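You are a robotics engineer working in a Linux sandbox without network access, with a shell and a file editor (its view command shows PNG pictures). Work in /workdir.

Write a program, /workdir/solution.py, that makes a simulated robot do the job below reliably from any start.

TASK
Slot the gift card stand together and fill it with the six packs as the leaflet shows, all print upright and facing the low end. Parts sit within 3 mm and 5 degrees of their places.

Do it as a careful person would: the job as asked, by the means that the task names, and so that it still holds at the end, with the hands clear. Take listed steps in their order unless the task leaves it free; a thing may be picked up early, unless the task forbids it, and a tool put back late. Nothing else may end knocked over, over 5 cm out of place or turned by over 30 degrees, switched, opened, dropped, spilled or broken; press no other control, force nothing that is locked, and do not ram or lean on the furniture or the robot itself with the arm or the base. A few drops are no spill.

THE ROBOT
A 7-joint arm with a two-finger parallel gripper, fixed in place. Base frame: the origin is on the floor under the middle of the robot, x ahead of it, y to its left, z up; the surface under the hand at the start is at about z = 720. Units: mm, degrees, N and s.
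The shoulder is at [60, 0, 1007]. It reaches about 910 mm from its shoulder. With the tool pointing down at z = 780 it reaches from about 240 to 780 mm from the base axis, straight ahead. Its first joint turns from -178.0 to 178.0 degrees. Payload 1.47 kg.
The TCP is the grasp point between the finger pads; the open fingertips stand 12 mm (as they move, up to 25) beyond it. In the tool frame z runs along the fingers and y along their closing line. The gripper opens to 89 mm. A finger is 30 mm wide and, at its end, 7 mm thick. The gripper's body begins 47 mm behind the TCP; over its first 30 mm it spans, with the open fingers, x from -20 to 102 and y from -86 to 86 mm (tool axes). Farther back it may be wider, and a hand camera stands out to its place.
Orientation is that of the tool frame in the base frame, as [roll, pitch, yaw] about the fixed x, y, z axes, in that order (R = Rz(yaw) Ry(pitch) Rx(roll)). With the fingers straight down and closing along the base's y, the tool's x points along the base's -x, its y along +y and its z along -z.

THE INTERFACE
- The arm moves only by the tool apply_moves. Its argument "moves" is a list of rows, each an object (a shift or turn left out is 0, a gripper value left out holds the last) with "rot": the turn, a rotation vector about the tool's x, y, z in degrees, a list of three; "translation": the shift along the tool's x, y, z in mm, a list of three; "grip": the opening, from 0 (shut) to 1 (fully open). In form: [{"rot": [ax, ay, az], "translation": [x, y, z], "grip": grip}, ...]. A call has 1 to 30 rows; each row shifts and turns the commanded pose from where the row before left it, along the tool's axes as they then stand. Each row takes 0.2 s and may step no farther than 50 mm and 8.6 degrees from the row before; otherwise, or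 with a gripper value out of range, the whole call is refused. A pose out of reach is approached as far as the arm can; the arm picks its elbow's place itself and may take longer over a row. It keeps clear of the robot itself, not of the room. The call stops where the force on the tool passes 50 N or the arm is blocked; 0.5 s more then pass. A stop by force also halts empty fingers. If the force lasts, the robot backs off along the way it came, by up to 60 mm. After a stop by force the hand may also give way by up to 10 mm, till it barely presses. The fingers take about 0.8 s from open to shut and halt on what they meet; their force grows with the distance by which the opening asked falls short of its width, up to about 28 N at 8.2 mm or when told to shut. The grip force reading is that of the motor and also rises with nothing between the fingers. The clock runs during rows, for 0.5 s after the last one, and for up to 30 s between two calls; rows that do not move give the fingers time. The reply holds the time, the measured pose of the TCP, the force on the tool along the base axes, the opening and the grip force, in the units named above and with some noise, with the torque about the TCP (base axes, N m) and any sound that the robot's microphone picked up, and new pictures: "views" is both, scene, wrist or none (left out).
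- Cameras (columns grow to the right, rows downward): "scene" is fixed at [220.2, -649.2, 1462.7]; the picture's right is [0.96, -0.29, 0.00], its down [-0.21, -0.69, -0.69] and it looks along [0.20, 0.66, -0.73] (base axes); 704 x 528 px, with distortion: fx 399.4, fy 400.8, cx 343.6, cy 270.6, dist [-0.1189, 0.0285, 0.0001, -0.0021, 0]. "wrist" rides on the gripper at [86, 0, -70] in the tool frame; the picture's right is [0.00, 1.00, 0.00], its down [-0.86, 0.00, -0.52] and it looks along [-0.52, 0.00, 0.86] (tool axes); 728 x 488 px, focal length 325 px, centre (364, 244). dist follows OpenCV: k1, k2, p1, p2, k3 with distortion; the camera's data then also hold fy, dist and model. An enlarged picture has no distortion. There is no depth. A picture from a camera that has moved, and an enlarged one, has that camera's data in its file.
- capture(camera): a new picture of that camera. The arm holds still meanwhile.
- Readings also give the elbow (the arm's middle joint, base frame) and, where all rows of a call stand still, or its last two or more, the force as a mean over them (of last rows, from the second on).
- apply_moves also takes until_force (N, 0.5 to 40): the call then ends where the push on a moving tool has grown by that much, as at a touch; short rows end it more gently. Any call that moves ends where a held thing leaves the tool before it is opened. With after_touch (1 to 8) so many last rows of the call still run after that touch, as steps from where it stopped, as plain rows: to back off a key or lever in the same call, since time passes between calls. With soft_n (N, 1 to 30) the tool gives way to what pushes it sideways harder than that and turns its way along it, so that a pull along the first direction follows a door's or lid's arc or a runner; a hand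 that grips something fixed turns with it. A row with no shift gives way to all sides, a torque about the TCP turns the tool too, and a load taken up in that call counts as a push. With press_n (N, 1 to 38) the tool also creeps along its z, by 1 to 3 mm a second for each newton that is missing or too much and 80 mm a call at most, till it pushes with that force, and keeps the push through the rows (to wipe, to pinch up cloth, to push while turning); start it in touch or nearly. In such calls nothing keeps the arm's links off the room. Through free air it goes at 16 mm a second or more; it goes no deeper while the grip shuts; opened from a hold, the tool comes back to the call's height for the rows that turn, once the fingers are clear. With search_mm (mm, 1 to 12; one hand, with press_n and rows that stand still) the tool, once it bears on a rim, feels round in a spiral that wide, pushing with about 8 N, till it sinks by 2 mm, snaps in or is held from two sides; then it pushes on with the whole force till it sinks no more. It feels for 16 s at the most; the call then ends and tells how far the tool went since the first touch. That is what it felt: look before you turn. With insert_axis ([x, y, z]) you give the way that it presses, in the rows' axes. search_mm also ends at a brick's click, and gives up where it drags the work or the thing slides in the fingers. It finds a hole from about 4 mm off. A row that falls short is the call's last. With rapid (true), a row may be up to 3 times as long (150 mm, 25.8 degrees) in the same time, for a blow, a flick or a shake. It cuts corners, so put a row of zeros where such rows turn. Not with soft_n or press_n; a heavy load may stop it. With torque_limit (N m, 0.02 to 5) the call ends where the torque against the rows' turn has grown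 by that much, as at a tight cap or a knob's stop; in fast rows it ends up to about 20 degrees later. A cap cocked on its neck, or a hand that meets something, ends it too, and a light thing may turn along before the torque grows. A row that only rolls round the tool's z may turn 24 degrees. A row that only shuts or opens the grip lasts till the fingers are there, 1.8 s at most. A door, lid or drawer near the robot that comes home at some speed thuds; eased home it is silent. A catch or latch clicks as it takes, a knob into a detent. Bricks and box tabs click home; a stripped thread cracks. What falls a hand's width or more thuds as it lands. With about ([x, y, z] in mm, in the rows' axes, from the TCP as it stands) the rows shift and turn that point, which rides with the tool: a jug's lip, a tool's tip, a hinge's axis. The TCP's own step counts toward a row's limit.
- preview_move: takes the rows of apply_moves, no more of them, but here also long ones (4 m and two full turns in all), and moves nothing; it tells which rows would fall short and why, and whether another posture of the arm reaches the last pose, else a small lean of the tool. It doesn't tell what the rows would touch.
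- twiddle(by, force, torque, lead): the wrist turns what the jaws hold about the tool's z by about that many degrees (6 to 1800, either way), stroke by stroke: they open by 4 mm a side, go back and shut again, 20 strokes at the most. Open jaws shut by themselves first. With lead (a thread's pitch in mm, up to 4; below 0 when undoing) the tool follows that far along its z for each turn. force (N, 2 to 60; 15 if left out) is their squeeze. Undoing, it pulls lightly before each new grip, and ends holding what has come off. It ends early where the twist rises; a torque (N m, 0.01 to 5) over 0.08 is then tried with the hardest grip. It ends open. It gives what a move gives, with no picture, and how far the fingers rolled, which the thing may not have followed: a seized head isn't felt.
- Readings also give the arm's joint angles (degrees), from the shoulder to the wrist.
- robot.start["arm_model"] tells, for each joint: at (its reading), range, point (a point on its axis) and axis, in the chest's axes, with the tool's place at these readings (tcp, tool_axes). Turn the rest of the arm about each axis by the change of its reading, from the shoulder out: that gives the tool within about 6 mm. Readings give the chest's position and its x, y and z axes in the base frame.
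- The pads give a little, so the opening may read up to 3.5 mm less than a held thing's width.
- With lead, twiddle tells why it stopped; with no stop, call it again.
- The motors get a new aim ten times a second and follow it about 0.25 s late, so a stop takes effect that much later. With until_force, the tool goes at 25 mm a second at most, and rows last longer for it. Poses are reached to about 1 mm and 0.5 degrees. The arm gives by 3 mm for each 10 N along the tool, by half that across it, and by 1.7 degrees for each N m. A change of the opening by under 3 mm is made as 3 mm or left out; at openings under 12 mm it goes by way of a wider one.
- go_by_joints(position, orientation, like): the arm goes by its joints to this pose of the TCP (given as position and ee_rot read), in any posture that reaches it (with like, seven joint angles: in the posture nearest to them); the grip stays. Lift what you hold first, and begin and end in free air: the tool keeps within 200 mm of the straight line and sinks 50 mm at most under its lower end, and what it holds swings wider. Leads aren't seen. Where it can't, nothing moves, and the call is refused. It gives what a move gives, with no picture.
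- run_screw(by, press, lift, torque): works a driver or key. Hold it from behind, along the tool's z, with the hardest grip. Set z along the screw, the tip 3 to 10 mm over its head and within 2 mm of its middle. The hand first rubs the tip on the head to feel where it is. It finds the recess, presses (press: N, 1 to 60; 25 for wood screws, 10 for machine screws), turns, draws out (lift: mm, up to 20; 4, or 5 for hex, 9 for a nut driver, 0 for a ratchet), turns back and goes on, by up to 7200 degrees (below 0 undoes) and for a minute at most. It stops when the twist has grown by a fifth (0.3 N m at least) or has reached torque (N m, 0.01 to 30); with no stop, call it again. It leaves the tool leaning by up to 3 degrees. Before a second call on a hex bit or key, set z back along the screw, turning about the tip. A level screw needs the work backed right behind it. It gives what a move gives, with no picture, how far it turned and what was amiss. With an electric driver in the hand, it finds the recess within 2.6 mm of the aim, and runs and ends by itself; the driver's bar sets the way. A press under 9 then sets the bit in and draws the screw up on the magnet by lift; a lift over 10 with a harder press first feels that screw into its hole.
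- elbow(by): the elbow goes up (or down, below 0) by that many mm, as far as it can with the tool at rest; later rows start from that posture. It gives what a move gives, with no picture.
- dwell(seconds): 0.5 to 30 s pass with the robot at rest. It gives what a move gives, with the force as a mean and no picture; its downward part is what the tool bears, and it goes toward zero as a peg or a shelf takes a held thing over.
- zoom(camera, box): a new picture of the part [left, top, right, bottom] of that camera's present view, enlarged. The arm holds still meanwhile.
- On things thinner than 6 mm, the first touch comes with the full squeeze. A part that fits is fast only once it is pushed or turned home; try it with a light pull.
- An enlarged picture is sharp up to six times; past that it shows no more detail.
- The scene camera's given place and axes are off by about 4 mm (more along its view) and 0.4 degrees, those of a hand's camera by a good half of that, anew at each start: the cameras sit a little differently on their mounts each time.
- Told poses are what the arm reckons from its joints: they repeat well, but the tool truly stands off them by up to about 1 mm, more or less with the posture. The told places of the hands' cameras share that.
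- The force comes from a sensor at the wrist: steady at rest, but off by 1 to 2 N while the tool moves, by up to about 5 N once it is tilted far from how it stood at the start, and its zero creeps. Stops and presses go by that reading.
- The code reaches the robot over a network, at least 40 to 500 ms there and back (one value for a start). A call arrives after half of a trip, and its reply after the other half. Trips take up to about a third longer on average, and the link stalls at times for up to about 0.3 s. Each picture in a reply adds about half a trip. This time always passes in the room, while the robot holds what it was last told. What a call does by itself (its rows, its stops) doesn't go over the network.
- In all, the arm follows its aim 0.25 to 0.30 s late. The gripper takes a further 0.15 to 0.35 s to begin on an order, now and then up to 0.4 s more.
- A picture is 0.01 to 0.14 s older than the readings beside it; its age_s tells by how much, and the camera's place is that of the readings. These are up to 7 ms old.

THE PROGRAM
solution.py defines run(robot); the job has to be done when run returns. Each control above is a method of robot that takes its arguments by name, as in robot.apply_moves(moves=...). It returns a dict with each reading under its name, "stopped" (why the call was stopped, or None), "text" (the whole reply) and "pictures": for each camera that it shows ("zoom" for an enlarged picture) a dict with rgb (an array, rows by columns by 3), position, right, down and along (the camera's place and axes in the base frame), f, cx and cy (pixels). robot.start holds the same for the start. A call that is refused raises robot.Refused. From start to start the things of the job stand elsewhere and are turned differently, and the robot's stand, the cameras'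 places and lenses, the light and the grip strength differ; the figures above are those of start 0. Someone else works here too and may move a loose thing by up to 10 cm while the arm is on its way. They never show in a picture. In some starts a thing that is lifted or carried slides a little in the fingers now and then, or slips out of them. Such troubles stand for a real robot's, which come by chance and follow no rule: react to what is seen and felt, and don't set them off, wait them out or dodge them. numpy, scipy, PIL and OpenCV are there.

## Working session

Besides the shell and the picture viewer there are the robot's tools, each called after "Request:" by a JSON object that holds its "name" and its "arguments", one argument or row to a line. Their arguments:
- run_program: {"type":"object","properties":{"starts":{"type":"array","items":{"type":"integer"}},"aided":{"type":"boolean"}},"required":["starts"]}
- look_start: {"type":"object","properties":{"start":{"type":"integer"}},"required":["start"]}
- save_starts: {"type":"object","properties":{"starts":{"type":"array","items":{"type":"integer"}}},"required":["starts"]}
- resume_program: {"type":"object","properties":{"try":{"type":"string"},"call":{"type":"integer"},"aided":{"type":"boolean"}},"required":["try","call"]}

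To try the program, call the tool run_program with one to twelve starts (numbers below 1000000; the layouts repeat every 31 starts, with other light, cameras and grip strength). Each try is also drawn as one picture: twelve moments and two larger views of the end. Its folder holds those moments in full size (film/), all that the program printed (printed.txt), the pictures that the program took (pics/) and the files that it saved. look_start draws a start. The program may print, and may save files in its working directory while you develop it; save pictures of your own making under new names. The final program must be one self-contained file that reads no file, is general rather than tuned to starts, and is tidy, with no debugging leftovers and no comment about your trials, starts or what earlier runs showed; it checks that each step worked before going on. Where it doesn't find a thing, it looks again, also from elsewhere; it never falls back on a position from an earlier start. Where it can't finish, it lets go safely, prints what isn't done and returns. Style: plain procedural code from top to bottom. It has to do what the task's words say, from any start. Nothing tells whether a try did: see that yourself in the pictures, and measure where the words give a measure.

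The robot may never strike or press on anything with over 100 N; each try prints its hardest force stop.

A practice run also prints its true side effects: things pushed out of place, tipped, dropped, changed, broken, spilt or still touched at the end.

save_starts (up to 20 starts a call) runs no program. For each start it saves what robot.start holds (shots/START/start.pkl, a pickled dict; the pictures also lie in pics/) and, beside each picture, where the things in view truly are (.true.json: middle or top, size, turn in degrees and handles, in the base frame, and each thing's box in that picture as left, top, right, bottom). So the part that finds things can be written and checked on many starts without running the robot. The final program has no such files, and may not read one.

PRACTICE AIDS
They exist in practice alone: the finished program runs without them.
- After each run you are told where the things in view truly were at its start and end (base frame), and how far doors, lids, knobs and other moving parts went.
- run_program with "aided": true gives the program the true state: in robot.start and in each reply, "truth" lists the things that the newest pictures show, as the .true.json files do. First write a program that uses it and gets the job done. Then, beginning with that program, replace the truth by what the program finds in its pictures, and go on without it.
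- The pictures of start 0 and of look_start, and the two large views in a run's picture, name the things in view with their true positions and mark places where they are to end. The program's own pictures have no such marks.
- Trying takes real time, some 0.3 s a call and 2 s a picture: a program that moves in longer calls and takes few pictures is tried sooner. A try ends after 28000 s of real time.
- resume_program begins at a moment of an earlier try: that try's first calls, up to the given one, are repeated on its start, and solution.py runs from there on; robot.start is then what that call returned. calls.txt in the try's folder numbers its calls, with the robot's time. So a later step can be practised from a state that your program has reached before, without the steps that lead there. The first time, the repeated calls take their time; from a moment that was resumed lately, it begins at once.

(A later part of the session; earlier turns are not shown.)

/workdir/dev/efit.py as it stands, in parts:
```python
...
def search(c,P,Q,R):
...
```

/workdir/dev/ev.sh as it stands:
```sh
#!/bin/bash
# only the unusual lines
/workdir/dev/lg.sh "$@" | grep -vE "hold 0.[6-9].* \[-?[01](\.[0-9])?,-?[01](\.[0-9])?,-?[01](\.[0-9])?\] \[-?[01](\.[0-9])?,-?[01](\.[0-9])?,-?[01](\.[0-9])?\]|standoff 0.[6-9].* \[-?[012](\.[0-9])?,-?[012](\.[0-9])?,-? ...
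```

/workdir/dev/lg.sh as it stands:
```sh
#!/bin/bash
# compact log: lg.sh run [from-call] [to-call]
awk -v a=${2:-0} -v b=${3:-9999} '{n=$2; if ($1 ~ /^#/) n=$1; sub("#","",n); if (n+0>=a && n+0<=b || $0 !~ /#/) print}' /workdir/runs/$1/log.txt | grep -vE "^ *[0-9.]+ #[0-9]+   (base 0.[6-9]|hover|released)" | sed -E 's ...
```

```bash
cd /workdir; python3 - <<'E'
import glob,re,collections
tot=collections.Counter(); sl=[]
for f in sorted(glob.glob('runs/0[12]*/log.txt')):
    cur=None; tg=None; last=''
    for l in open(f):
        m=re.search(r'(PART|ASIDE) (\w+(?: side| divider)?) w',l)
        if m: cur=m.group(2)
        if 'gripped' in l: 
            tot['pack' if cur in 'purple teal orange green red blue'.split() else 'panel']+=1; tg=int(l.split('#')[1].split()[0])
        if 'left the' in l: sl.append((f.split('/')[1],cur,int(l.split('#')[1].split()[0])-tg))
print(tot); print(' '.join(f'{a[1:3]}/{a[9:]}:{b}+{c}' for a,b,c in sl))
E
W=150 dev/ev.sh 024_start24 290 400| head -40
```

```text
Counter({'pack': 279, 'panel': 206})
17/10:purple+2 17/18:green+2 17/18:green+2 17/20:red+2 20/10:front+1 20/10:green+3 20/10:green+2 20/10:blue+2 20/13:teal+2 20/13:teal+2 20/13:green+2 20/13:blue+1 20/24:blue+3 20/24:red+1 20/9:red+2 20/9:blue+2 22/4:teal+30 23/1:purple+2 23/24:teal+2 23/24:blue+2 24/1:blue+3 24/24:green+2
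 579.7 #292 PART teal w58 plumb20
 618.9 #309 down 0 e[0.2,-0.1,0.2] F[0.2,0.1,-1] w58.0 
 632.5 #318 PART orange w58 plumb20
 670.7 #335 down 0 e[-0.5,-0.1,0.4] F[-0.1,0,-1] w58.0 
 679.2 #341 PART green w58 plumb20
 #350 apply_moves: heard: thud | stopped in row 10: the held thing left the tool; the commanded pose is now the measured one
 703.0 #350 NO ROUTE True
 703.0 #350 NO ROUTE True
 703.0 #350 NO ROUTE True
 703.0 #350 NO ROUTE True
 703.0 #350 LOST green F[-0.4,0.2,-0.8] w49.1 STOP
 759.2 #381 found green 0.64 [-283.3,46.6,41.8] [0,0.2,50.4]
 759.2 #381 print blue [nan nan 0 0] 0 False
 759.2 #381 PART green w58 plumb20
 805.6 #398 down 0 e[-0.5,0.1,0.1] F[0.1,0.2,-0.8] w58.0 
```

Request:
{"name": "run_program", "arguments": {
  "starts": [15,16,17,19,21,22,25,26,27,28,30],
  "aided": true
}}

```text
start 15: the program ran to its end; ended at 934 s after 550 calls; force stops 0; side effects: none; picture: runs/025_start15/film.png
truly, at the start (base frame, mm): stepped side panel middle [470.0, -305.0, 789.0], turned -90.0 degrees; stepped side panel middle [470.0, -351.0, 789.0], turned -90.0 degrees; low front panel middle [470.0, -397.0, 747.0], turned -180.0 degrees; divider panel middle [470.0, -443.0, 761.0], turned 180.0 degrees; divider panel middle [470.0, -489.0, 761.0], turned 180.0 degrees; tall header panel middle [470.0, -535.0, 805.0], turned 180.0 degrees; gift card pack middle [636.0, -100.0, 771.0], turned 65.0 degrees; gift card pack middle [658.0, -159.0, 771.0], turned 177.0 degrees; gift card pack middle [459.0, 109.0, 771.0], turned 7.0 degrees; gift card pack middle [708.0, 50.0, 729.0], turned -144.0 degrees; gift card pack middle [419.0, -178.0, 771.0], turned -102.0 degrees; gift card pack middle [535.0, 191.0, 771.0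], turned -18.0 degrees; stepped stand base middle [510.0, -175.0, 771.0], turned -90.0 degrees; card stand kit board middle [510.0, -175.0, 732.0], turned -90.0 degrees
truly, at the end (base frame, mm): stepped side panel middle [509.0, -100.0, 797.0], turned -90.0 degrees; stepped side panel middle [509.0, -248.0, 797.0], turned -90.0 degrees; low front panel middle [470.0, -174.0, 763.0], turned -90.0 degrees; divider panel middle [496.0, -174.0, 777.0], turned -90.0 degrees; divider panel middle [523.0, -174.0, 805.0], turned -90.0 degrees; tall header panel middle [548.0, -175.0, 877.0], turned -90.0 degrees; gift card pack middle [483.0, -134.0, 787.0], turned -90.0 degrees; gift card pack middle [484.0, -215.0, 787.0], turned -90.0 degrees; gift card pack middle [510.0, -135.0, 815.0], turned -90.0 degrees; gift card pack middle [509.0, -214.0, 815.0], turned -90.0 degrees; gift card pack middle [537.0, -134.0, 843.0], turned -90.0 degrees; gift card pack middle [535.0, -214.0, 843.0], turned -90.0 degrees; stepped stand base middle [510.0, -175.0, 771.0], turned -90.0 degrees; card stand kit board middle [510.0, -175.0, 732.0], turned -90.0 degrees
The stand is built and filled.
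real 991 {'apply_moves': 561, 'go_by_joints': 186, 'zoom': 95}

start 16: the program ran to its end; ended at 573 s after 343 calls; force stops 0; side effects: none; picture: runs/025_start16/film.png
truly, at the start (base frame, mm): stepped side panel middle [470.0, -205.0, 789.0], turned -90.0 degrees; stepped side panel middle [470.0, -251.0, 789.0], turned -90.0 degrees; low front panel middle [470.0, -297.0, 747.0], turned -180.0 degrees; divider panel middle [470.0, -343.0, 761.0], turned -180.0 degrees; divider panel middle [470.0, -389.0, 761.0], turned -180.0 degrees; tall header panel middle [470.0, -435.0, 805.0], turned -180.0 degrees; gift card pack middle [547.0, 115.0, 771.0], turned -4.0 degrees; gift card pack middle [634.0, 83.0, 771.0], turned 118.0 degrees; gift card pack middle [463.0, 320.0, 762.0], turned 4.0 degrees; gift card pack middle [710.0, 168.0, 729.0], turned 44.0 degrees; gift card pack middle [418.0, 202.0, 771.0], turned -174.0 degrees; gift card pack middle [656.0, -93.0, 771.0], turned -101.0 degrees; stepped stand base middle [510.0, -75.0, 771.0], turned -90.0 degrees; card stand kit board middle [510.0, -75.0, 732.0], turned -90.0 degrees
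truly, at the end (base frame, mm): stepped side panel middle [510.0, -2.0, 797.0], turned -90.0 degrees; stepped side panel middle [509.0, -150.0, 797.0], turned -90.0 degrees; low front panel middle [471.0, -76.0, 763.0], turned -90.0 degrees; divider panel middle [496.0, -76.0, 777.0], turned -90.0 degrees; divider panel middle [522.0, -76.0, 805.0], turned -90.0 degrees; tall header panel middle [549.0, -76.0, 877.0], turned -91.0 degrees; gift card pack middle [547.0, 115.0, 771.0], turned -4.0 degrees; gift card pack middle [634.0, 83.0, 771.0], turned 118.0 degrees; gift card pack middle [463.0, 320.0, 762.0], turned 4.0 degrees; gift card pack middle [710.0, 168.0, 729.0], turned 44.0 degrees; gift card pack middle [537.0, -35.0, 843.0], turned -90.0 degrees; gift card pack middle [537.0, -115.0, 843.0], turned -90.0 degrees; stepped stand base middle [510.0, -75.0, 771.0], turned -90.0 degrees; card stand kit board middle [510.0, -75.0, 732.0], turned -90.0 degrees
Not in place: orange, green, red, blue
real 632 {'apply_moves': 328, 'go_by_joints': 109, 'zoom': 64}

start 17: the program ran to its end; ended at 1337 s after 701 calls; force stops 0; side effects: none; picture: runs/025_start17/film.png
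truly, at the start (base frame, mm): stepped side panel middle [513.0, 223.0, 789.0], turned -45.0 degrees; stepped side panel middle [545.0, 190.0, 789.0], turned -45.0 degrees; low front panel middle [578.0, 158.0, 747.0], turned -135.0 degrees; divider panel middle [610.0, 125.0, 761.0], turned -135.0 degrees; divider panel middle [643.0, 92.0, 761.0], turned -135.0 degrees; tall header panel middle [675.0, 60.0, 805.0], turned -135.0 degrees; gift card pack middle [413.0, 614.0, 762.0], turned 145.0 degrees; gift card pack middle [555.0, 467.0, 762.0], turned 132.0 degrees; gift card pack middle [143.0, 626.0, 733.0], turned 166.0 degrees; gift card pack middle [205.0, 656.0, 767.0], turned 126.0 degrees; gift card pack middle [183.0, 494.0, 771.0], turned -12.0 degrees; gift card pack middle [405.0, 503.0, 771.0], turned 153.0 degrees
truly, at the end (base frame, mm): stepped side panel middle [395.0, 394.0, 797.0], turned -45.0 degrees; stepped side panel middle [499.0, 289.0, 797.0], turned -45.0 degrees; low front panel middle [420.0, 313.0, 763.0], turned -46.0 degrees; divider panel middle [437.0, 332.0, 777.0], turned -45.0 degrees; divider panel middle [456.0, 351.0, 805.0], turned -45.0 degrees; tall header panel middle [474.0, 368.0, 877.0], turned -45.0 degrees; gift card pack middle [413.0, 614.0, 762.0], turned 145.0 degrees; gift card pack middle [555.0, 467.0, 762.0], turned 132.0 degrees; gift card pack middle [419.0, 369.0, 815.0], turned -45.0 degrees; gift card pack middle [202.0, 446.0, 771.0], turned -45.0 degrees; gift card pack middle [437.0, 388.0, 843.0], turned -46.0 degrees; gift card pack middle [494.0, 331.0, 843.0], turned -46.0 degrees; stepped stand base middle [447.0, 341.0, 771.0], turned -45.0 degrees; card stand kit board middle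 [447.0, 341.0, 732.0], turned -45.0 degrees; card stand leaflet middle [464.0, 784.0, 853.0], turned -43.0 degrees
truly, parts that move: embossing roller carrier plate slides from 0 (shut) to 250 (open) mm: 0 at the start, 0 to 0 on the way, 0 at the end
CRASH
real 1357 {'apply_moves': 673, 'go_by_joints': 288, 'zoom': 114}

start 19: the program ran to its end; ended at 869 s after 404 calls; force stops 0; side effects: none; picture: runs/025_start19/film.png
truly, at the start (base frame, mm): stepped side panel middle [470.0, -305.0, 789.0], turned -90.0 degrees; stepped side panel middle [470.0, -351.0, 789.0], turned -90.0 degrees; low front panel middle [470.0, -397.0, 747.0], turned -180.0 degrees; divider panel middle [470.0, -443.0, 761.0], turned -180.0 degrees; divider panel middle [470.0, -489.0, 761.0], turned -180.0 degrees; tall header panel middle [470.0, -535.0, 805.0], turned -180.0 degrees; gift card pack middle [568.0, 117.0, 771.0], turned -64.0 degrees; gift card pack middle [654.0, 48.0, 771.0], turned -175.0 degrees; gift card pack middle [414.0, 2.0, 771.0], turned 50.0 degrees; gift card pack middle [649.0, -44.0, 771.0], turned -151.0 degrees; gift card pack middle [386.0, 157.0, 771.0], turned -102.0 degrees; gift card pack middle [570.0, 40.0, 771.0], turned 77.0 degrees
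truly, at the end (base frame, mm): stepped side panel middle [510.0, -101.0, 797.0], turned -90.0 degrees; stepped side panel middle [510.0, -249.0, 797.0], turned -90.0 degrees; low front panel middle [471.0, -175.0, 763.0], turned -90.0 degrees; divider panel middle [496.0, -175.0, 777.0], turned -90.0 degrees; divider panel middle [523.0, -175.0, 805.0], turned 90.0 degrees; tall header panel middle [549.0, -175.0, 877.0], turned -90.0 degrees; gift card pack middle [484.0, -135.0, 787.0], turned -90.0 degrees; gift card pack middle [483.0, -216.0, 787.0], turned -90.0 degrees; gift card pack middle [509.0, -136.0, 815.0], turned -90.0 degrees; gift card pack middle [509.0, -216.0, 815.0], turned -90.0 degrees; gift card pack middle [535.0, -136.0, 843.0], turned -91.0 degrees; gift card pack middle [536.0, -217.0, 843.0], turned -90.0 degrees; stepped stand base middle [510.0, -176.0, 771.0], turned -90.0 degrees; card stand kit board middle [510.0, -175.0, 732.0], turned -90.0 degrees
The stand is built and filled.
real 899 {'apply_moves': 525, 'go_by_joints': 135, 'zoom': 99}

start 21: the program ran to its end; ended at 570 s after 347 calls; force stops 0; side effects: none; picture: runs/025_start21/film.png
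truly, at the start (base frame, mm): stepped side panel middle [548.0, 187.0, 789.0], turned -45.0 degrees; stepped side panel middle [581.0, 155.0, 789.0], turned -45.0 degrees; low front panel middle [613.0, 122.0, 747.0], turned -135.0 degrees; divider panel middle [646.0, 90.0, 761.0], turned -135.0 degrees; divider panel middle [678.0, 57.0, 761.0], turned -135.0 degrees; tall header panel middle [711.0, 25.0, 805.0], turned -135.0 degrees; gift card pack middle [324.0, 577.0, 771.0], turned -112.0 degrees; gift card pack middle [407.0, 464.0, 771.0], turned 31.0 degrees; gift card pack middle [134.0, 567.0, 729.0], turned 53.0 degrees; gift card pack middle [455.0, 539.0, 771.0], turned -79.0 degrees; gift card pack middle [307.0, 294.0, 771.0], turned -110.0 degrees; gift card pack middle [500.0, 472.0, 771.0], turned -82.0 degrees; stepped stand base middle [484.0, 307.0, 771.0], turned -45.0 degrees; card stand kit board middle [484.0, 307.0, 732.0], turned -45.0 degrees
truly, at the end (base frame, mm): stepped side panel middle [433.0, 359.0, 797.0], turned -45.0 degrees; stepped side panel middle [538.0, 255.0, 797.0], turned -45.0 degrees; low front panel middle [458.0, 280.0, 763.0], turned -45.0 degrees; divider panel middle [476.0, 297.0, 777.0], turned -45.0 degrees; divider panel middle [495.0, 316.0, 805.0], turned -45.0 degrees; tall header panel middle [513.0, 335.0, 877.0], turned -45.0 degrees; gift card pack middle [324.0, 577.0, 771.0], turned -112.0 degrees; gift card pack middle [407.0, 464.0, 771.0], turned 31.0 degrees; gift card pack middle [134.0, 567.0, 729.0], turned 53.0 degrees; gift card pack middle [456.0, 539.0, 771.0], turned -79.0 degrees; gift card pack middle [474.0, 354.0, 843.0], turned -45.0 degrees; gift card pack middle [531.0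, 297.0, 843.0], turned -45.0 degrees; stepped stand base middle [484.0, 307.0, 771.0], turned -45.0 degrees; card stand kit board middle [484.0, 307.0, 732.0], turned -45.0 degrees
Not in place: orange, green, red, blue
real 663 {'apply_moves': 348, 'go_by_joints': 114, 'zoom': 62}

start 22: the program ran to its end; ended at 903 s after 480 calls; force stops 0; side effects: none; picture: runs/025_start22/film.png
truly, at the start (base frame, mm): stepped side panel middle [470.0, -305.0, 789.0], turned -90.0 degrees; stepped side panel middle [470.0, -351.0, 789.0], turned -90.0 degrees; low front panel middle [470.0, -397.0, 747.0], turned 180.0 degrees; divider panel middle [470.0, -443.0, 761.0], turned 180.0 degrees; divider panel middle [470.0, -489.0, 761.0], turned 180.0 degrees; tall header panel middle [470.0, -535.0, 805.0], turned 180.0 degrees; gift card pack middle [660.0, 243.0, 734.0], turned 135.0 degrees; gift card pack middle [653.0, -88.0, 771.0], turned 56.0 degrees; gift card pack middle [427.0, -35.0, 771.0], turned -19.0 degrees; gift card pack middle [683.0, 154.0, 762.0], turned 113.0 degrees; gift card pack middle [402.0, -121.0, 771.0], turned 24.0 degrees; gift card pack middle [490.0, 101.0, 771.0], turned -164.0 degrees; stepped stand base middle [510.0, -175.0, 771.0], turned -90.0 degrees; card stand kit board middle [510.0, -175.0, 732.0], turned -90.0 degrees; card stand leaflet middle [827.0, 61.0, 853.0], turned -91.0 degrees
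truly, at the end (base frame, mm): stepped side panel middle [510.0, -100.0, 797.0], turned -90.0 degrees; stepped side panel middle [510.0, -248.0, 797.0], turned -90.0 degrees; low front panel middle [470.0, -174.0, 763.0], turned -90.0 degrees; divider panel middle [496.0, -174.0, 777.0], turned -90.0 degrees; divider panel middle [523.0, -174.0, 805.0], turned 90.0 degrees; tall header panel middle [549.0, -174.0, 877.0], turned -90.0 degrees; gift card pack middle [484.0, -134.0, 787.0], turned -91.0 degrees; gift card pack middle [484.0, -215.0, 787.0], turned -90.0 degrees; gift card pack middle [509.0, -134.0, 815.0], turned -90.0 degrees; gift card pack middle [510.0, -216.0, 815.0], turned -90.0 degrees; gift card pack middle [536.0, -134.0, 843.0], turned -90.0 degrees; gift card pack middle [535.0, -215.0, 843.0], turned -90.0 degrees; stepped stand base middle [510.0, -175.0, 771.0], turned -90.0 degrees; card stand kit board middle [510.0, -175.0, 732.0], turned -90.0 degrees
truly, parts that move: embossing roller carrier plate slides from 0 (shut) to 250 (open) mm: 0 at the start, 0 to 0 on the way, 0 at the end
The stand is built and filled.
real 939 {'apply_moves': 522, 'go_by_joints': 158, 'zoom': 90}

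start 25: the program ran to its end; ended at 769 s after 453 calls; force stops 0; side effects: none; picture: runs/025_start25/film.png
truly, at the start (base frame, mm): stepped side panel middle [513.0, 293.0, 789.0], turned -45.0 degrees; stepped side panel middle [545.0, 261.0, 789.0], turned -45.0 degrees; low front panel middle [578.0, 228.0, 747.0], turned -135.0 degrees; divider panel middle [610.0, 196.0, 761.0], turned -135.0 degrees; divider panel middle [643.0, 163.0, 761.0], turned -135.0 degrees; tall header panel middle [675.0, 131.0, 805.0], turned -135.0 degrees; gift card pack middle [186.0, 734.0, 734.0], turned 101.0 degrees; gift card pack middle [383.0, 638.0, 771.0], turned -91.0 degrees; gift card pack middle [170.0, 506.0, 771.0], turned 55.0 degrees; gift card pack middle [305.0, 661.0, 771.0], turned 116.0 degrees; gift card pack middle [264.0, 484.0, 771.0], turned -23.0 degrees; gift card pack middle [330.0, 551.0, 771.0], turned 52.0 degrees
truly, at the end (base frame, mm): stepped side panel middle [396.0, 466.0, 797.0], turned -45.0 degrees; stepped side panel middle [501.0, 362.0, 797.0], turned -45.0 degrees; low front panel middle [421.0, 386.0, 763.0], turned -45.0 degrees; divider panel middle [439.0, 405.0, 777.0], turned -45.0 degrees; divider panel middle [457.0, 423.0, 805.0], turned -45.0 degrees; tall header panel middle [476.0, 442.0, 877.0], turned -45.0 degrees; gift card pack middle [402.0, 423.0, 787.0], turned -45.0 degrees; gift card pack middle [459.0, 367.0, 787.0], turned -45.0 degrees; gift card pack middle [420.0, 443.0, 815.0], turned -45.0 degrees; gift card pack middle [476.0, 385.0, 815.0], turned -45.0 degrees; gift card pack middle [438.0, 461.0, 843.0], turned -45.0 degrees; gift card pack middle [496.0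, 403.0, 843.0], turned -45.0 degrees; stepped stand base middle [449.0, 414.0, 771.0], turned -45.0 degrees; card stand kit board middle [449.0, 414.0, 732.0], turned -45.0 degrees
truly, parts that move: embossing roller carrier plate slides from 0 (shut) to 250 (open) mm: 0 at the start, 0 to 0 on the way, 0 at the end
The stand is built and filled.
real 849 {'apply_moves': 457, 'go_by_joints': 128, 'zoom': 86}

start 26: the program ran to its end; ended at 1030 s after 513 calls; force stops 0; side effects: none; picture: runs/025_start26/film.png
truly, at the start (base frame, mm): stepped side panel middle [548.0, 258.0, 789.0], turned -45.0 degrees; stepped side panel middle [581.0, 226.0, 789.0], turned -45.0 degrees; low front panel middle [613.0, 193.0, 747.0], turned -135.0 degrees; divider panel middle [646.0, 161.0, 761.0], turned -135.0 degrees; divider panel middle [678.0, 128.0, 761.0], turned -135.0 degrees; tall header panel middle [711.0, 95.0, 805.0], turned -135.0 degrees; gift card pack middle [477.0, 520.0, 771.0], turned 140.0 degrees; gift card pack middle [216.0, 627.0, 771.0], turned -116.0 degrees; gift card pack middle [118.0, 612.0, 729.0], turned -154.0 degrees; gift card pack middle [432.0, 716.0, 762.0], turned 65.0 degrees; gift card pack middle [262.0, 448.0, 771.0], turned 45.0 degrees; gift card pack middle [351.0, 517.0, 771.0], turned 72.0 degrees; stepped stand base middle [484.0, 378.0, 771.0], turned -45.0 degrees; card stand kit board middle [484.0, 378.0, 732.0], turned -45.0 degrees
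truly, at the end (base frame, mm): stepped side panel middle [431.0, 431.0, 797.0], turned -45.0 degrees; stepped side panel middle [536.0, 326.0, 797.0], turned -45.0 degrees; low front panel middle [456.0, 351.0, 763.0], turned -45.0 degrees; divider panel middle [474.0, 369.0, 777.0], turned -45.0 degrees; divider panel middle [492.0, 387.0, 805.0], turned -45.0 degrees; tall header panel middle [511.0, 406.0, 877.0], turned -45.0 degrees; gift card pack middle [437.0, 389.0, 787.0], turned -45.0 degrees; gift card pack middle [494.0, 331.0, 787.0], turned -45.0 degrees; gift card pack middle [455.0, 406.0, 815.0], turned -45.0 degrees; gift card pack middle [513.0, 350.0, 815.0], turned -45.0 degrees; gift card pack middle [475.0, 425.0, 843.0], turned -45.0 degrees; gift card pack middle [532.0, 368.0, 843.0], turned -45.0 degrees; stepped stand base middle [484.0, 378.0, 771.0], turned -45.0 degrees; card stand kit board middle [484.0, 378.0, 732.0], turned -45.0 degrees
The stand is built and filled.
real 1055 {'apply_moves': 571, 'go_by_joints': 194, 'zoom': 103}

start 27: the program ran to its end; ended at 722 s after 422 calls; force stops 0; side effects: none; picture: runs/025_start27/film.png
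truly, at the start (base frame, mm): stepped side panel middle [548.0, 187.0, 789.0], turned -45.0 degrees; stepped side panel middle [581.0, 155.0, 789.0], turned -45.0 degrees; low front panel middle [613.0, 122.0, 747.0], turned -135.0 degrees; divider panel middle [646.0, 90.0, 761.0], turned -135.0 degrees; divider panel middle [678.0, 57.0, 761.0], turned -135.0 degrees; tall header panel middle [711.0, 25.0, 805.0], turned -135.0 degrees; gift card pack middle [241.0, 580.0, 771.0], turned 67.0 degrees; gift card pack middle [324.0, 423.0, 771.0], turned -128.0 degrees; gift card pack middle [200.0, 455.0, 771.0], turned 76.0 degrees; gift card pack middle [513.0, 446.0, 771.0], turned -113.0 degrees; gift card pack middle [142.0, 512.0, 762.0], turned -130.0 degrees; gift card pack middle [416.0, 447.0, 771.0], turned 122.0 degrees
truly, at the end (base frame, mm): stepped side panel middle [433.0, 360.0, 797.0], turned -45.0 degrees; stepped side panel middle [537.0, 256.0, 797.0], turned -45.0 degrees; low front panel middle [458.0, 280.0, 763.0], turned -45.0 degrees; divider panel middle [476.0, 299.0, 777.0], turned -45.0 degrees; divider panel middle [494.0, 317.0, 805.0], turned -45.0 degrees; tall header panel middle [513.0, 336.0, 877.0], turned -45.0 degrees; gift card pack middle [437.0, 317.0, 787.0], turned -45.0 degrees; gift card pack middle [495.0, 261.0, 787.0], turned -45.0 degrees; gift card pack middle [456.0, 336.0, 815.0], turned -45.0 degrees; gift card pack middle [513.0, 279.0, 815.0], turned -45.0 degrees; gift card pack middle [475.0, 354.0, 843.0], turned -45.0 degrees; gift card pack middle [532.0, 298.0, 843.0], turned -45.0 degrees; stepped stand base middle [485.0, 308.0, 771.0], turned -45.0 degrees; card stand kit board middle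 [485.0, 308.0, 732.0], turned -45.0 degrees
The stand is built and filled.
real 800 {'apply_moves': 471, 'go_by_joints': 118, 'zoom': 70}

start 28: the program ran to its end; ended at 1055 s after 503 calls; force stops 0; side effects: none; picture: runs/025_start28/film.png
truly, at the start (base frame, mm): stepped side panel middle [470.0, -305.0, 789.0], turned -90.0 degrees; stepped side panel middle [470.0, -351.0, 789.0], turned -90.0 degrees; low front panel middle [470.0, -397.0, 747.0], turned 180.0 degrees; divider panel middle [470.0, -443.0, 761.0], turned 180.0 degrees; divider panel middle [470.0, -489.0, 761.0], turned 180.0 degrees; tall header panel middle [470.0, -535.0, 805.0], turned 180.0 degrees; gift card pack middle [520.0, 261.0, 729.0], turned 164.0 degrees; gift card pack middle [658.0, 220.0, 762.0], turned 122.0 degrees; gift card pack middle [426.0, 184.0, 771.0], turned -176.0 degrees; gift card pack middle [717.0, 80.0, 729.0], turned 109.0 degrees; gift card pack middle [420.0, -33.0, 771.0], turned -54.0 degrees; gift card pack middle [627.0, -177.0, 771.0], turned 135.0 degrees
truly, at the end (base frame, mm): stepped side panel middle [510.0, -100.0, 797.0], turned -90.0 degrees; stepped side panel middle [509.0, -248.0, 797.0], turned -90.0 degrees; low front panel middle [470.0, -173.0, 763.0], turned -90.0 degrees; divider panel middle [496.0, -173.0, 777.0], turned -90.0 degrees; divider panel middle [523.0, -173.0, 805.0], turned 90.0 degrees; tall header panel middle [548.0, -175.0, 877.0], turned -90.0 degrees; gift card pack middle [484.0, -134.0, 787.0], turned -90.0 degrees; gift card pack middle [484.0, -215.0, 787.0], turned -90.0 degrees; gift card pack middle [510.0, -135.0, 815.0], turned -90.0 degrees; gift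 card pack middle [509.0, -214.0, 815.0], turned -90.0 degrees; gift card pack middle [537.0, -135.0, 843.0], turned -90.0 degrees; gift card pack middle [536.0, -215.0, 843.0], turned -90.0 degrees; stepped stand base middle [510.0, -175.0, 771.0], turned -90.0 degrees; card stand kit board middle [510.0, -175.0, 732.0], turned -90.0 degrees
truly, parts that move: embossing roller carrier plate slides from 0 (shut) to 250 (open) mm: 0 at the start, 0 to 0 on the way, 0 at the end
The stand is built and filled.
real 1051 {'apply_moves': 603, 'go_by_joints': 183, 'zoom': 114}

start 30: the program ran to its end; ended at 1296 s after 701 calls; force stops 0; side effects: none; picture: runs/025_start30/film.png
truly, at the start (base frame, mm): stepped side panel middle [548.0, 187.0, 789.0], turned -45.0 degrees; stepped side panel middle [581.0, 155.0, 789.0], turned -45.0 degrees; low front panel middle [613.0, 122.0, 747.0], turned -135.0 degrees; divider panel middle [646.0, 90.0, 761.0], turned -135.0 degrees; divider panel middle [678.0, 57.0, 761.0], turned -135.0 degrees; tall header panel middle [711.0, 25.0, 805.0], turned -135.0 degrees; gift card pack middle [233.0, 549.0, 771.0], turned -59.0 degrees; gift card pack middle [581.0, 402.0, 771.0], turned -30.0 degrees; gift card pack middle [350.0, 254.0, 771.0], turned -178.0 degrees; gift card pack middle [496.0, 423.0, 771.0], turned -38.0 degrees; gift card pack middle [178.0, 479.0, 771.0], turned 134.0 degrees; gift card pack middle [463.0, 467.0, 771.0], turned -132.0 degrees; stepped stand base middle [484.0, 307.0, 771.0], turned -45.0 degrees; card stand kit board middle [484.0, 307.0, 732.0], turned -45.0 degrees; card stand leaflet middle [535.0, 724.0, 853.0], turned -41.0 degrees
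truly, at the end (base frame, mm): stepped side panel middle [433.0, 359.0, 797.0], turned -45.0 degrees; stepped side panel middle [538.0, 255.0, 797.0], turned -45.0 degrees; low front panel middle [458.0, 280.0, 763.0], turned -45.0 degrees; divider panel middle [476.0, 297.0, 777.0], turned -45.0 degrees; divider panel middle [495.0, 315.0, 805.0], turned 135.0 degrees; tall header panel middle [513.0, 335.0, 877.0], turned -45.0 degrees; gift card pack middle [233.0, 549.0, 771.0], turned -59.0 degrees; gift card pack middle [581.0, 402.0, 771.0], turned -30.0 degrees; gift card pack middle [350.0, 254.0, 771.0], turned -178.0 degrees; gift card pack middle [474.0, 354.0, 843.0], turned -45.0 degrees; gift card pack middle [463.0, 467.0, 771.0], turned -132.0 degrees; stepped stand base middle [485.0, 307.0, 771.0], turned -45.0 degrees; card stand kit board middle [484.0, 307.0, 732.0], turned -45.0 degrees
CRASH
real 1276 {'apply_moves': 585, 'go_by_joints': 274, 'zoom': 171}
```

```bash
cd /workdir; for s in 16 21; do echo == $s; grep "found\|print" runs/025_start$s/log.txt | head -12 | cut -c1-100; W=150 dev/ev.sh 025_start$s 30 | tail -12; done
```

```text
== 16
  61.4 #39   found purple 0.80 [-278.0, -91.7, 42.2] [-0.1, -0.1, -84.8]
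  61.4 #39   found teal 0.69 [17.8, 147.1, 41.3] [0.3, 0.1, -8.8]
  61.4 #39   found orange 0.00 False
  61.4 #39   found green 0.69 [-243.9, 201.0, -1.9] [42.5, 101.2, 100.5]
  61.4 #39   found red 0.69 [-190.7, 37.9, 41.3] [0.4, 0.4, -93.6]
  61.4 #39   found blue 0.79 [-158.7, 125.0, 41.9] [0.1, 1.1, -151.3]
  61.4 #39 print purple [1 nan 0 0] 0 True
  61.4 #39 print teal [1 0.48 nan nan] 0 True
  61.4 #39 print green [nan nan 0 0] 0 False
  61.4 #39 print red [0 0 1 0.3] 2 True
  61.4 #39 print blue [nan nan 0 0] 0 False
 400.6 #248 print purple [1 0.43 nan nan] 0 True
 394.3 #244 PART purple w58 plumb20
 430.6 #261 down 0 e[-0.3,0.5,0.6] F[0.2,-0.1,0.7] w58.1 
 438.6 #267 PART teal None
 438.6 #267 ASIDE teal w18 plumb0 [260,-120,42.5] [0,0,0]
 473.1 #284 PART teal w58 plumb20
 502.1 #300 down 0 e[-0.2,0.7,0.4] F[0.1,0,0.9] w58.1 
 536.3 #324 found orange 0.29 False
 536.3 #324 print green [nan nan 0 0] 0 False
 536.3 #324 print blue [nan nan 0 0] 0 False
 568.9 #342 found orange 0.20 False
 568.9 #342 print green [nan nan 0 0] 0 False
 568.9 #342 print blue [nan nan 0 0] 0 False
== 21
  50.4 #39   found purple 0.68 [-116.1, -134.6, 42.4] [0.0, -0.1, 114.7]
  50.4 #39   found teal 0.69 [-105.7, 128.1, 42.0] [0.6, 0.1, -39.8]
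  50.4 #39   found orange 0.00 False
  50.4 #39   found green 0.66 [-184.7, 144.1, 42.1] [0.2, -0.5, 144.3]
  50.4 #39   found red 0.69 [-304.6, 78.3, 41.9] [0.3, 0.7, -66.9]
  50.4 #39   found blue 0.77 [-165.6, 57.0, 42.2] [0.2, 0.3, 76.0]
  50.4 #39 print purple [0 0 1 0.37] 2 True
  50.4 #39 print teal [1 0.59 nan nan] 0 True
  50.4 #39 print green [nan nan 1 0.4] 2 True
  50.4 #39 print red [1 0.45 0 0] 0 True
  50.4 #39 print blue [1 0.35 0 0] 0 True
 391.1 #251 print purple [1 0.37 nan nan] 0 True
 362.5 #232 rise 0.78
 365.8 #235 rise 1.20
 374.0 #238 down 0 e[-0.3,-0.4,0.2] F[-0.9,0.1,1.4] w3.9 
 374.0 #240 rise 1.30
 385.1 #247 PART purple w58 plumb20
 420.1 #264 down 0 e[-0.1,0.1,0] F[-0.1,0.3,0.1] w58.0 
 427.8 #270 PART teal None
 427.8 #270 ASIDE teal w58 plumb1 [-300,-100,42.5] [0,0,0]
 466.0 #288 PART teal w58 plumb12
 501.4 #304 down 0 e[-0.1,-0.3,0.8] F[-0.2,0.4,-0.3] w58.0 
 532.1 #328 found orange 0.00 False
 565.5 #346 found orange 0.00 False
```

```bash
cd /workdir; for s in 17 30; do echo == $s;  W=130 dev/ev.sh 025_start$s 0 | grep -v "rise\|gripped\|down 0\|NO ROUTE" | cut -d' ' -f3- | head -64; done
```

```text
== 17
#5 board 0.57
#5 base [np.float64(0.49),np.float64(0.71)]
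#21 mount [1.8 -1 0.5] [0.32 -0.12 0.13] 5 0.79
#39 leaflet 0.65 [-310 224 -4] [0.2 -0.1 2.2]
#39 found purple 0.74 [-307.5,-81.6,43.1] [0.1,-0.1,-146.7]
#39 found teal 0.82 [-157.8,82.5,42.4] [0.1,0.3,-161.6]
#39 found orange 0.86 [-430.1,-16.1,3.1] [40.3,-111.1,-114.5]
#39 found green 0.83 [-407.4,50,37.5] [0.9,-11.5,-8.8]
#39 found red 0.83 [-230.1,167.4,32.4] [0.3,0.1,9.9]
#39 found blue 0.80 [-25.5,163,33.7] [-0.1,-0.7,177.3]
#39 print purple [nan nan 1 0.75] 2 True
#39 print teal [nan nan 0 0] 0 False
#39 print orange [nan nan 0 0] 0 False
#39 print green [0 0 nan nan] 2 False
#39 print red [0 0 nan nan] 2 False
#39 print blue [nan nan 0 0] 0 False
#39 PART left side w4 plumb0
#43 standoff 0.19 [1.5,2.2,0] [0,0,-0.5]
#72 found left side [0.42,0.21,0.42,0.28] [122.9,-37.7,1.9] [-2.4,-4,90.2]
#72 print teal [nan nan 0 0] 0 False
#72 print orange [nan nan 0 0] 0 False
#72 print green [nan nan 0 0] 0 False
#72 print red [nan nan 0 0] 0 False
#72 print blue [nan nan 0 0] 0 False
#72 PART left side w4 plumb4
#76 standoff 0.64 [0.8,3.1,-0.2] [1.6,0,-2.5]
#86 hold 0.72 [1.1,0,-3.1] [0,-3.3,0]
#101 PART right side w4 plumb0
#105 standoff 0.22 [2.1,2.4,0] [0.5,0,-1]
#133 found right side [0.43,0.26,0.44,0.43] [168.7,-37.8,0.8] [-2,-2.9,90.5]
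#133 print teal [nan nan 0 0] 0 False
#133 print orange [nan nan 0 0] 0 False
#133 print green [nan nan 0 0] 0 False
#133 print red [nan nan 0 0] 0 False
#133 print blue [nan nan 0 0] 0 False
#133 PART right side w4 plumb3
#137 standoff 0.71 [0.8,4.1,0] [1.6,0,-2.1]
#161 PART header w4 plumb15
#165 standoff 0.39 [-0.1,-1.1,0] [-0.2,0,0]
#194 found header [0.6,0.26,0.6] [355.7,-37,0.8] [2.5,-2.6,-90]
#194 print teal [nan nan 0 0] 0 False
#194 print orange [nan nan 0 0] 0 False
#194 print green [nan nan 0 0] 0 False
#194 print red [nan nan 0 0] 0 False
#194 print blue [nan nan 0 0] 0 False
#194 PART header w4 plumb15
#198 standoff 0.60 [0.2,3.5,-0.1] [1.4,0,0]
#232 PART back divider w4 plumb62
#237 standoff 0.35 [-0.4,-4,-0.1] [0.8,0,1.1]
#267 found back divider [0.63,0.35,0.63] [307.5,-38,0.5] [4.1,-4.6,-90.1]
#267 print teal [nan nan 0 0] 0 False
#267 print orange [nan nan 0 0] 0 False
#267 print green [nan nan 0 0] 0 False
#267 print red [nan nan 0 0] 0 False
#267 print blue [nan nan 0 0.01] 0 False
#267 PART back divider w4 plumb62
#283 base 0.51 [-0.4,-1.5,0] [0,0,-0.1]
#299 placed header 0.80 [-2.9,0,-3.9] [0.4,0.5,0.1]
#302 placed header 0.77 [-2.8,-1.4,-2.2] [1.2,-0.2,-0.3]
#302 placed left side 0.61 [-0.6,-0.1,0.5] [-2,-0.1,-0.3]
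#302 PART header w4 plumb15
#302 NUDGE header [4.33 -0.11 2.25]
#306 standoff 0.61 [-0.7,4.5,0.2] [2.3,0,0.2]
#315 placed header 0.78 [0.5,0,-3.4] [0.2,-0.6,0.2]
== 30
#5 board 0.61
#5 base [np.float64(0.5),np.float64(0.71)]
#21 mount [-0.3 2.8 -0.9] [0.17 0.19 -0.01] 5 0.80
#39 leaflet 0.66 [-251 230 2] [-2.1 -0 3.9]
#39 found purple 0.80 [-339,-94,41.7] [0,0.3,-0.6]
#39 found teal 0.72 [-128.6,99.2,41.5] [0.5,0.3,-87.4]
#39 found orange 0.73 [-57.8,-132.2,41.9] [0,0,-133.7]
#39 found green 0.73 [-73.7,90.9,42] [0,0.6,-173.1]
#39 found red 0.75 [-349.3,-6.1,41.4] [-0.2,0.1,-13.7]
#39 found blue 0.77 [0,135.9,41.7] [0.4,-0.1,15]
#39 print purple [nan nan nan nan] 0 False
#39 print green [nan nan 1 0.27] 2 True
#39 PART left side w4 plumb0
#68 PART right side w4 plumb0
apply_moves: the tool went since the first touch: [0.4,-1.7,-8] | stopped in row 3: it sank and bears again,or is held from t
#89 searched e[1.2,-0.3,0.2] F[-0.7,-1.5,5.7] w3.8 STOP
#97 placed left side 0.57 [-0.3,-0.3,0.3] [-9.2,0,-0.1]
#100 placed left side 0.64 [-0.5,-0.4,0.5] [-9,0,0.2]
#100 PART left side w4 plumb9
#106 PICK FAILED e[0,0.5,38.8] F[-0.2,0.2,0.3] w38.1 STOP
#136 found left side [0.24,0.49,0.49,0.49] [-74,0,7.9] [-7.4,-7.3,89.7]
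#136 print purple [nan nan nan nan] 0 False
#136 PART left side w4 plumb9
#142 PICK FAILED e[-0.4,0.7,39.5] F[0.1,0.1,0.7] w38.1 STOP
#172 found left side [0.17,0.5,0.5,0.49] [-74.1,0,7.9] [-7.4,-7.3,89.7]
#172 print purple [nan nan nan nan] 0 False
#172 PART left side w4 plumb9
#178 PICK FAILED e[0.2,0,39.3] F[0.1,-0.1,1.2] w38.1 STOP
#208 found left side [0.24,0.49,0.49,0.49] [-74.1,0,7.6] [-7.4,-7.3,89.7]
#208 print purple [nan nan nan nan] 0 False
#208 PART left side w4 plumb9
#214 PICK FAILED e[0.6,1.3,39.9] F[-0.1,0.2,0.4] w38.1 STOP
#244 found left side [0.24,0.5,0.5,0.5] [-74.2,0.1,7.7] [-7.4,-7.3,89.7]
#244 print purple [nan nan nan nan] 0 False
#244 PART left side w4 plumb9
#250 PICK FAILED e[-0.2,0.7,40] F[0.1,0.2,0.4] w38.1 STOP
#280 found left side [0.24,0.49,0.49,0.49] [-74,0,7.7] [-7.4,-7.3,89.7]
#280 print purple [nan nan nan nan] 0 False
#280 PART left side w4 plumb9
#286 PICK FAILED e[0.2,0.5,39.6] F[0,0,0.7] w38.1 STOP
#316 found left side [0.24,0.5,0.5,0.5] [-74,0,7.8] [-7.4,-7.3,89.7]
#316 print purple [nan nan nan nan] 0 False
#316 PART left side w4 plumb9
#322 PICK FAILED e[0,0.7,39.8] F[0.2,0.1,0.6] w38.1 STOP
#352 found left side [0.24,0.5,0.5,0.5] [-74.1,0,7.8] [-7.3,-7.3,89.7]
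#352 print purple [nan nan nan nan] 0 False
#352 PART left side w4 plumb9
#358 PICK FAILED e[-0.3,0.9,39.7] F[0,0,0.2] w38.1 STOP
#388 found left side [0.24,0.49,0.49,0.49] [-74.1,-0.1,7.8] [-7.4,-7.2,89.7]
#388 print purple [nan nan nan nan] 0 False
#388 PART left side w4 plumb9
#394 PICK FAILED e[-0.7,0.6,39.5] F[0.1,-0.1,0.7] w38.1 STOP
#424 found left side [0.24,0.5,0.5,0.49] [-74.3,0.1,7.7] [-7.3,-7.2,89.7]
#424 print purple [nan nan nan nan] 0 False
#424 PART left side w4 plumb9
#430 PICK FAILED e[0.2,0.5,39.8] F[0.5,-0.1,1.4] w38.1 STOP
#460 found left side [0.24,0.49,0.49,0.49] [-74.1,0,7.7] [-7.4,-7.3,89.7]
#460 print purple [nan nan nan nan] 0 False
#460 PART left side w4 plumb9
#466 PICK FAILED e[0.5,0.2,39.4] F[0.4,0.1,0.6] w38.1 STOP
#496 found left side [0.24,0.5,0.5,0.49] [-74.1,0,7.7] [-7.4,-7.2,89.7]
#496 print purple [nan nan nan nan] 0 False
#496 PART left side w4 plumb9
#523 PART header w4 plumb15
```

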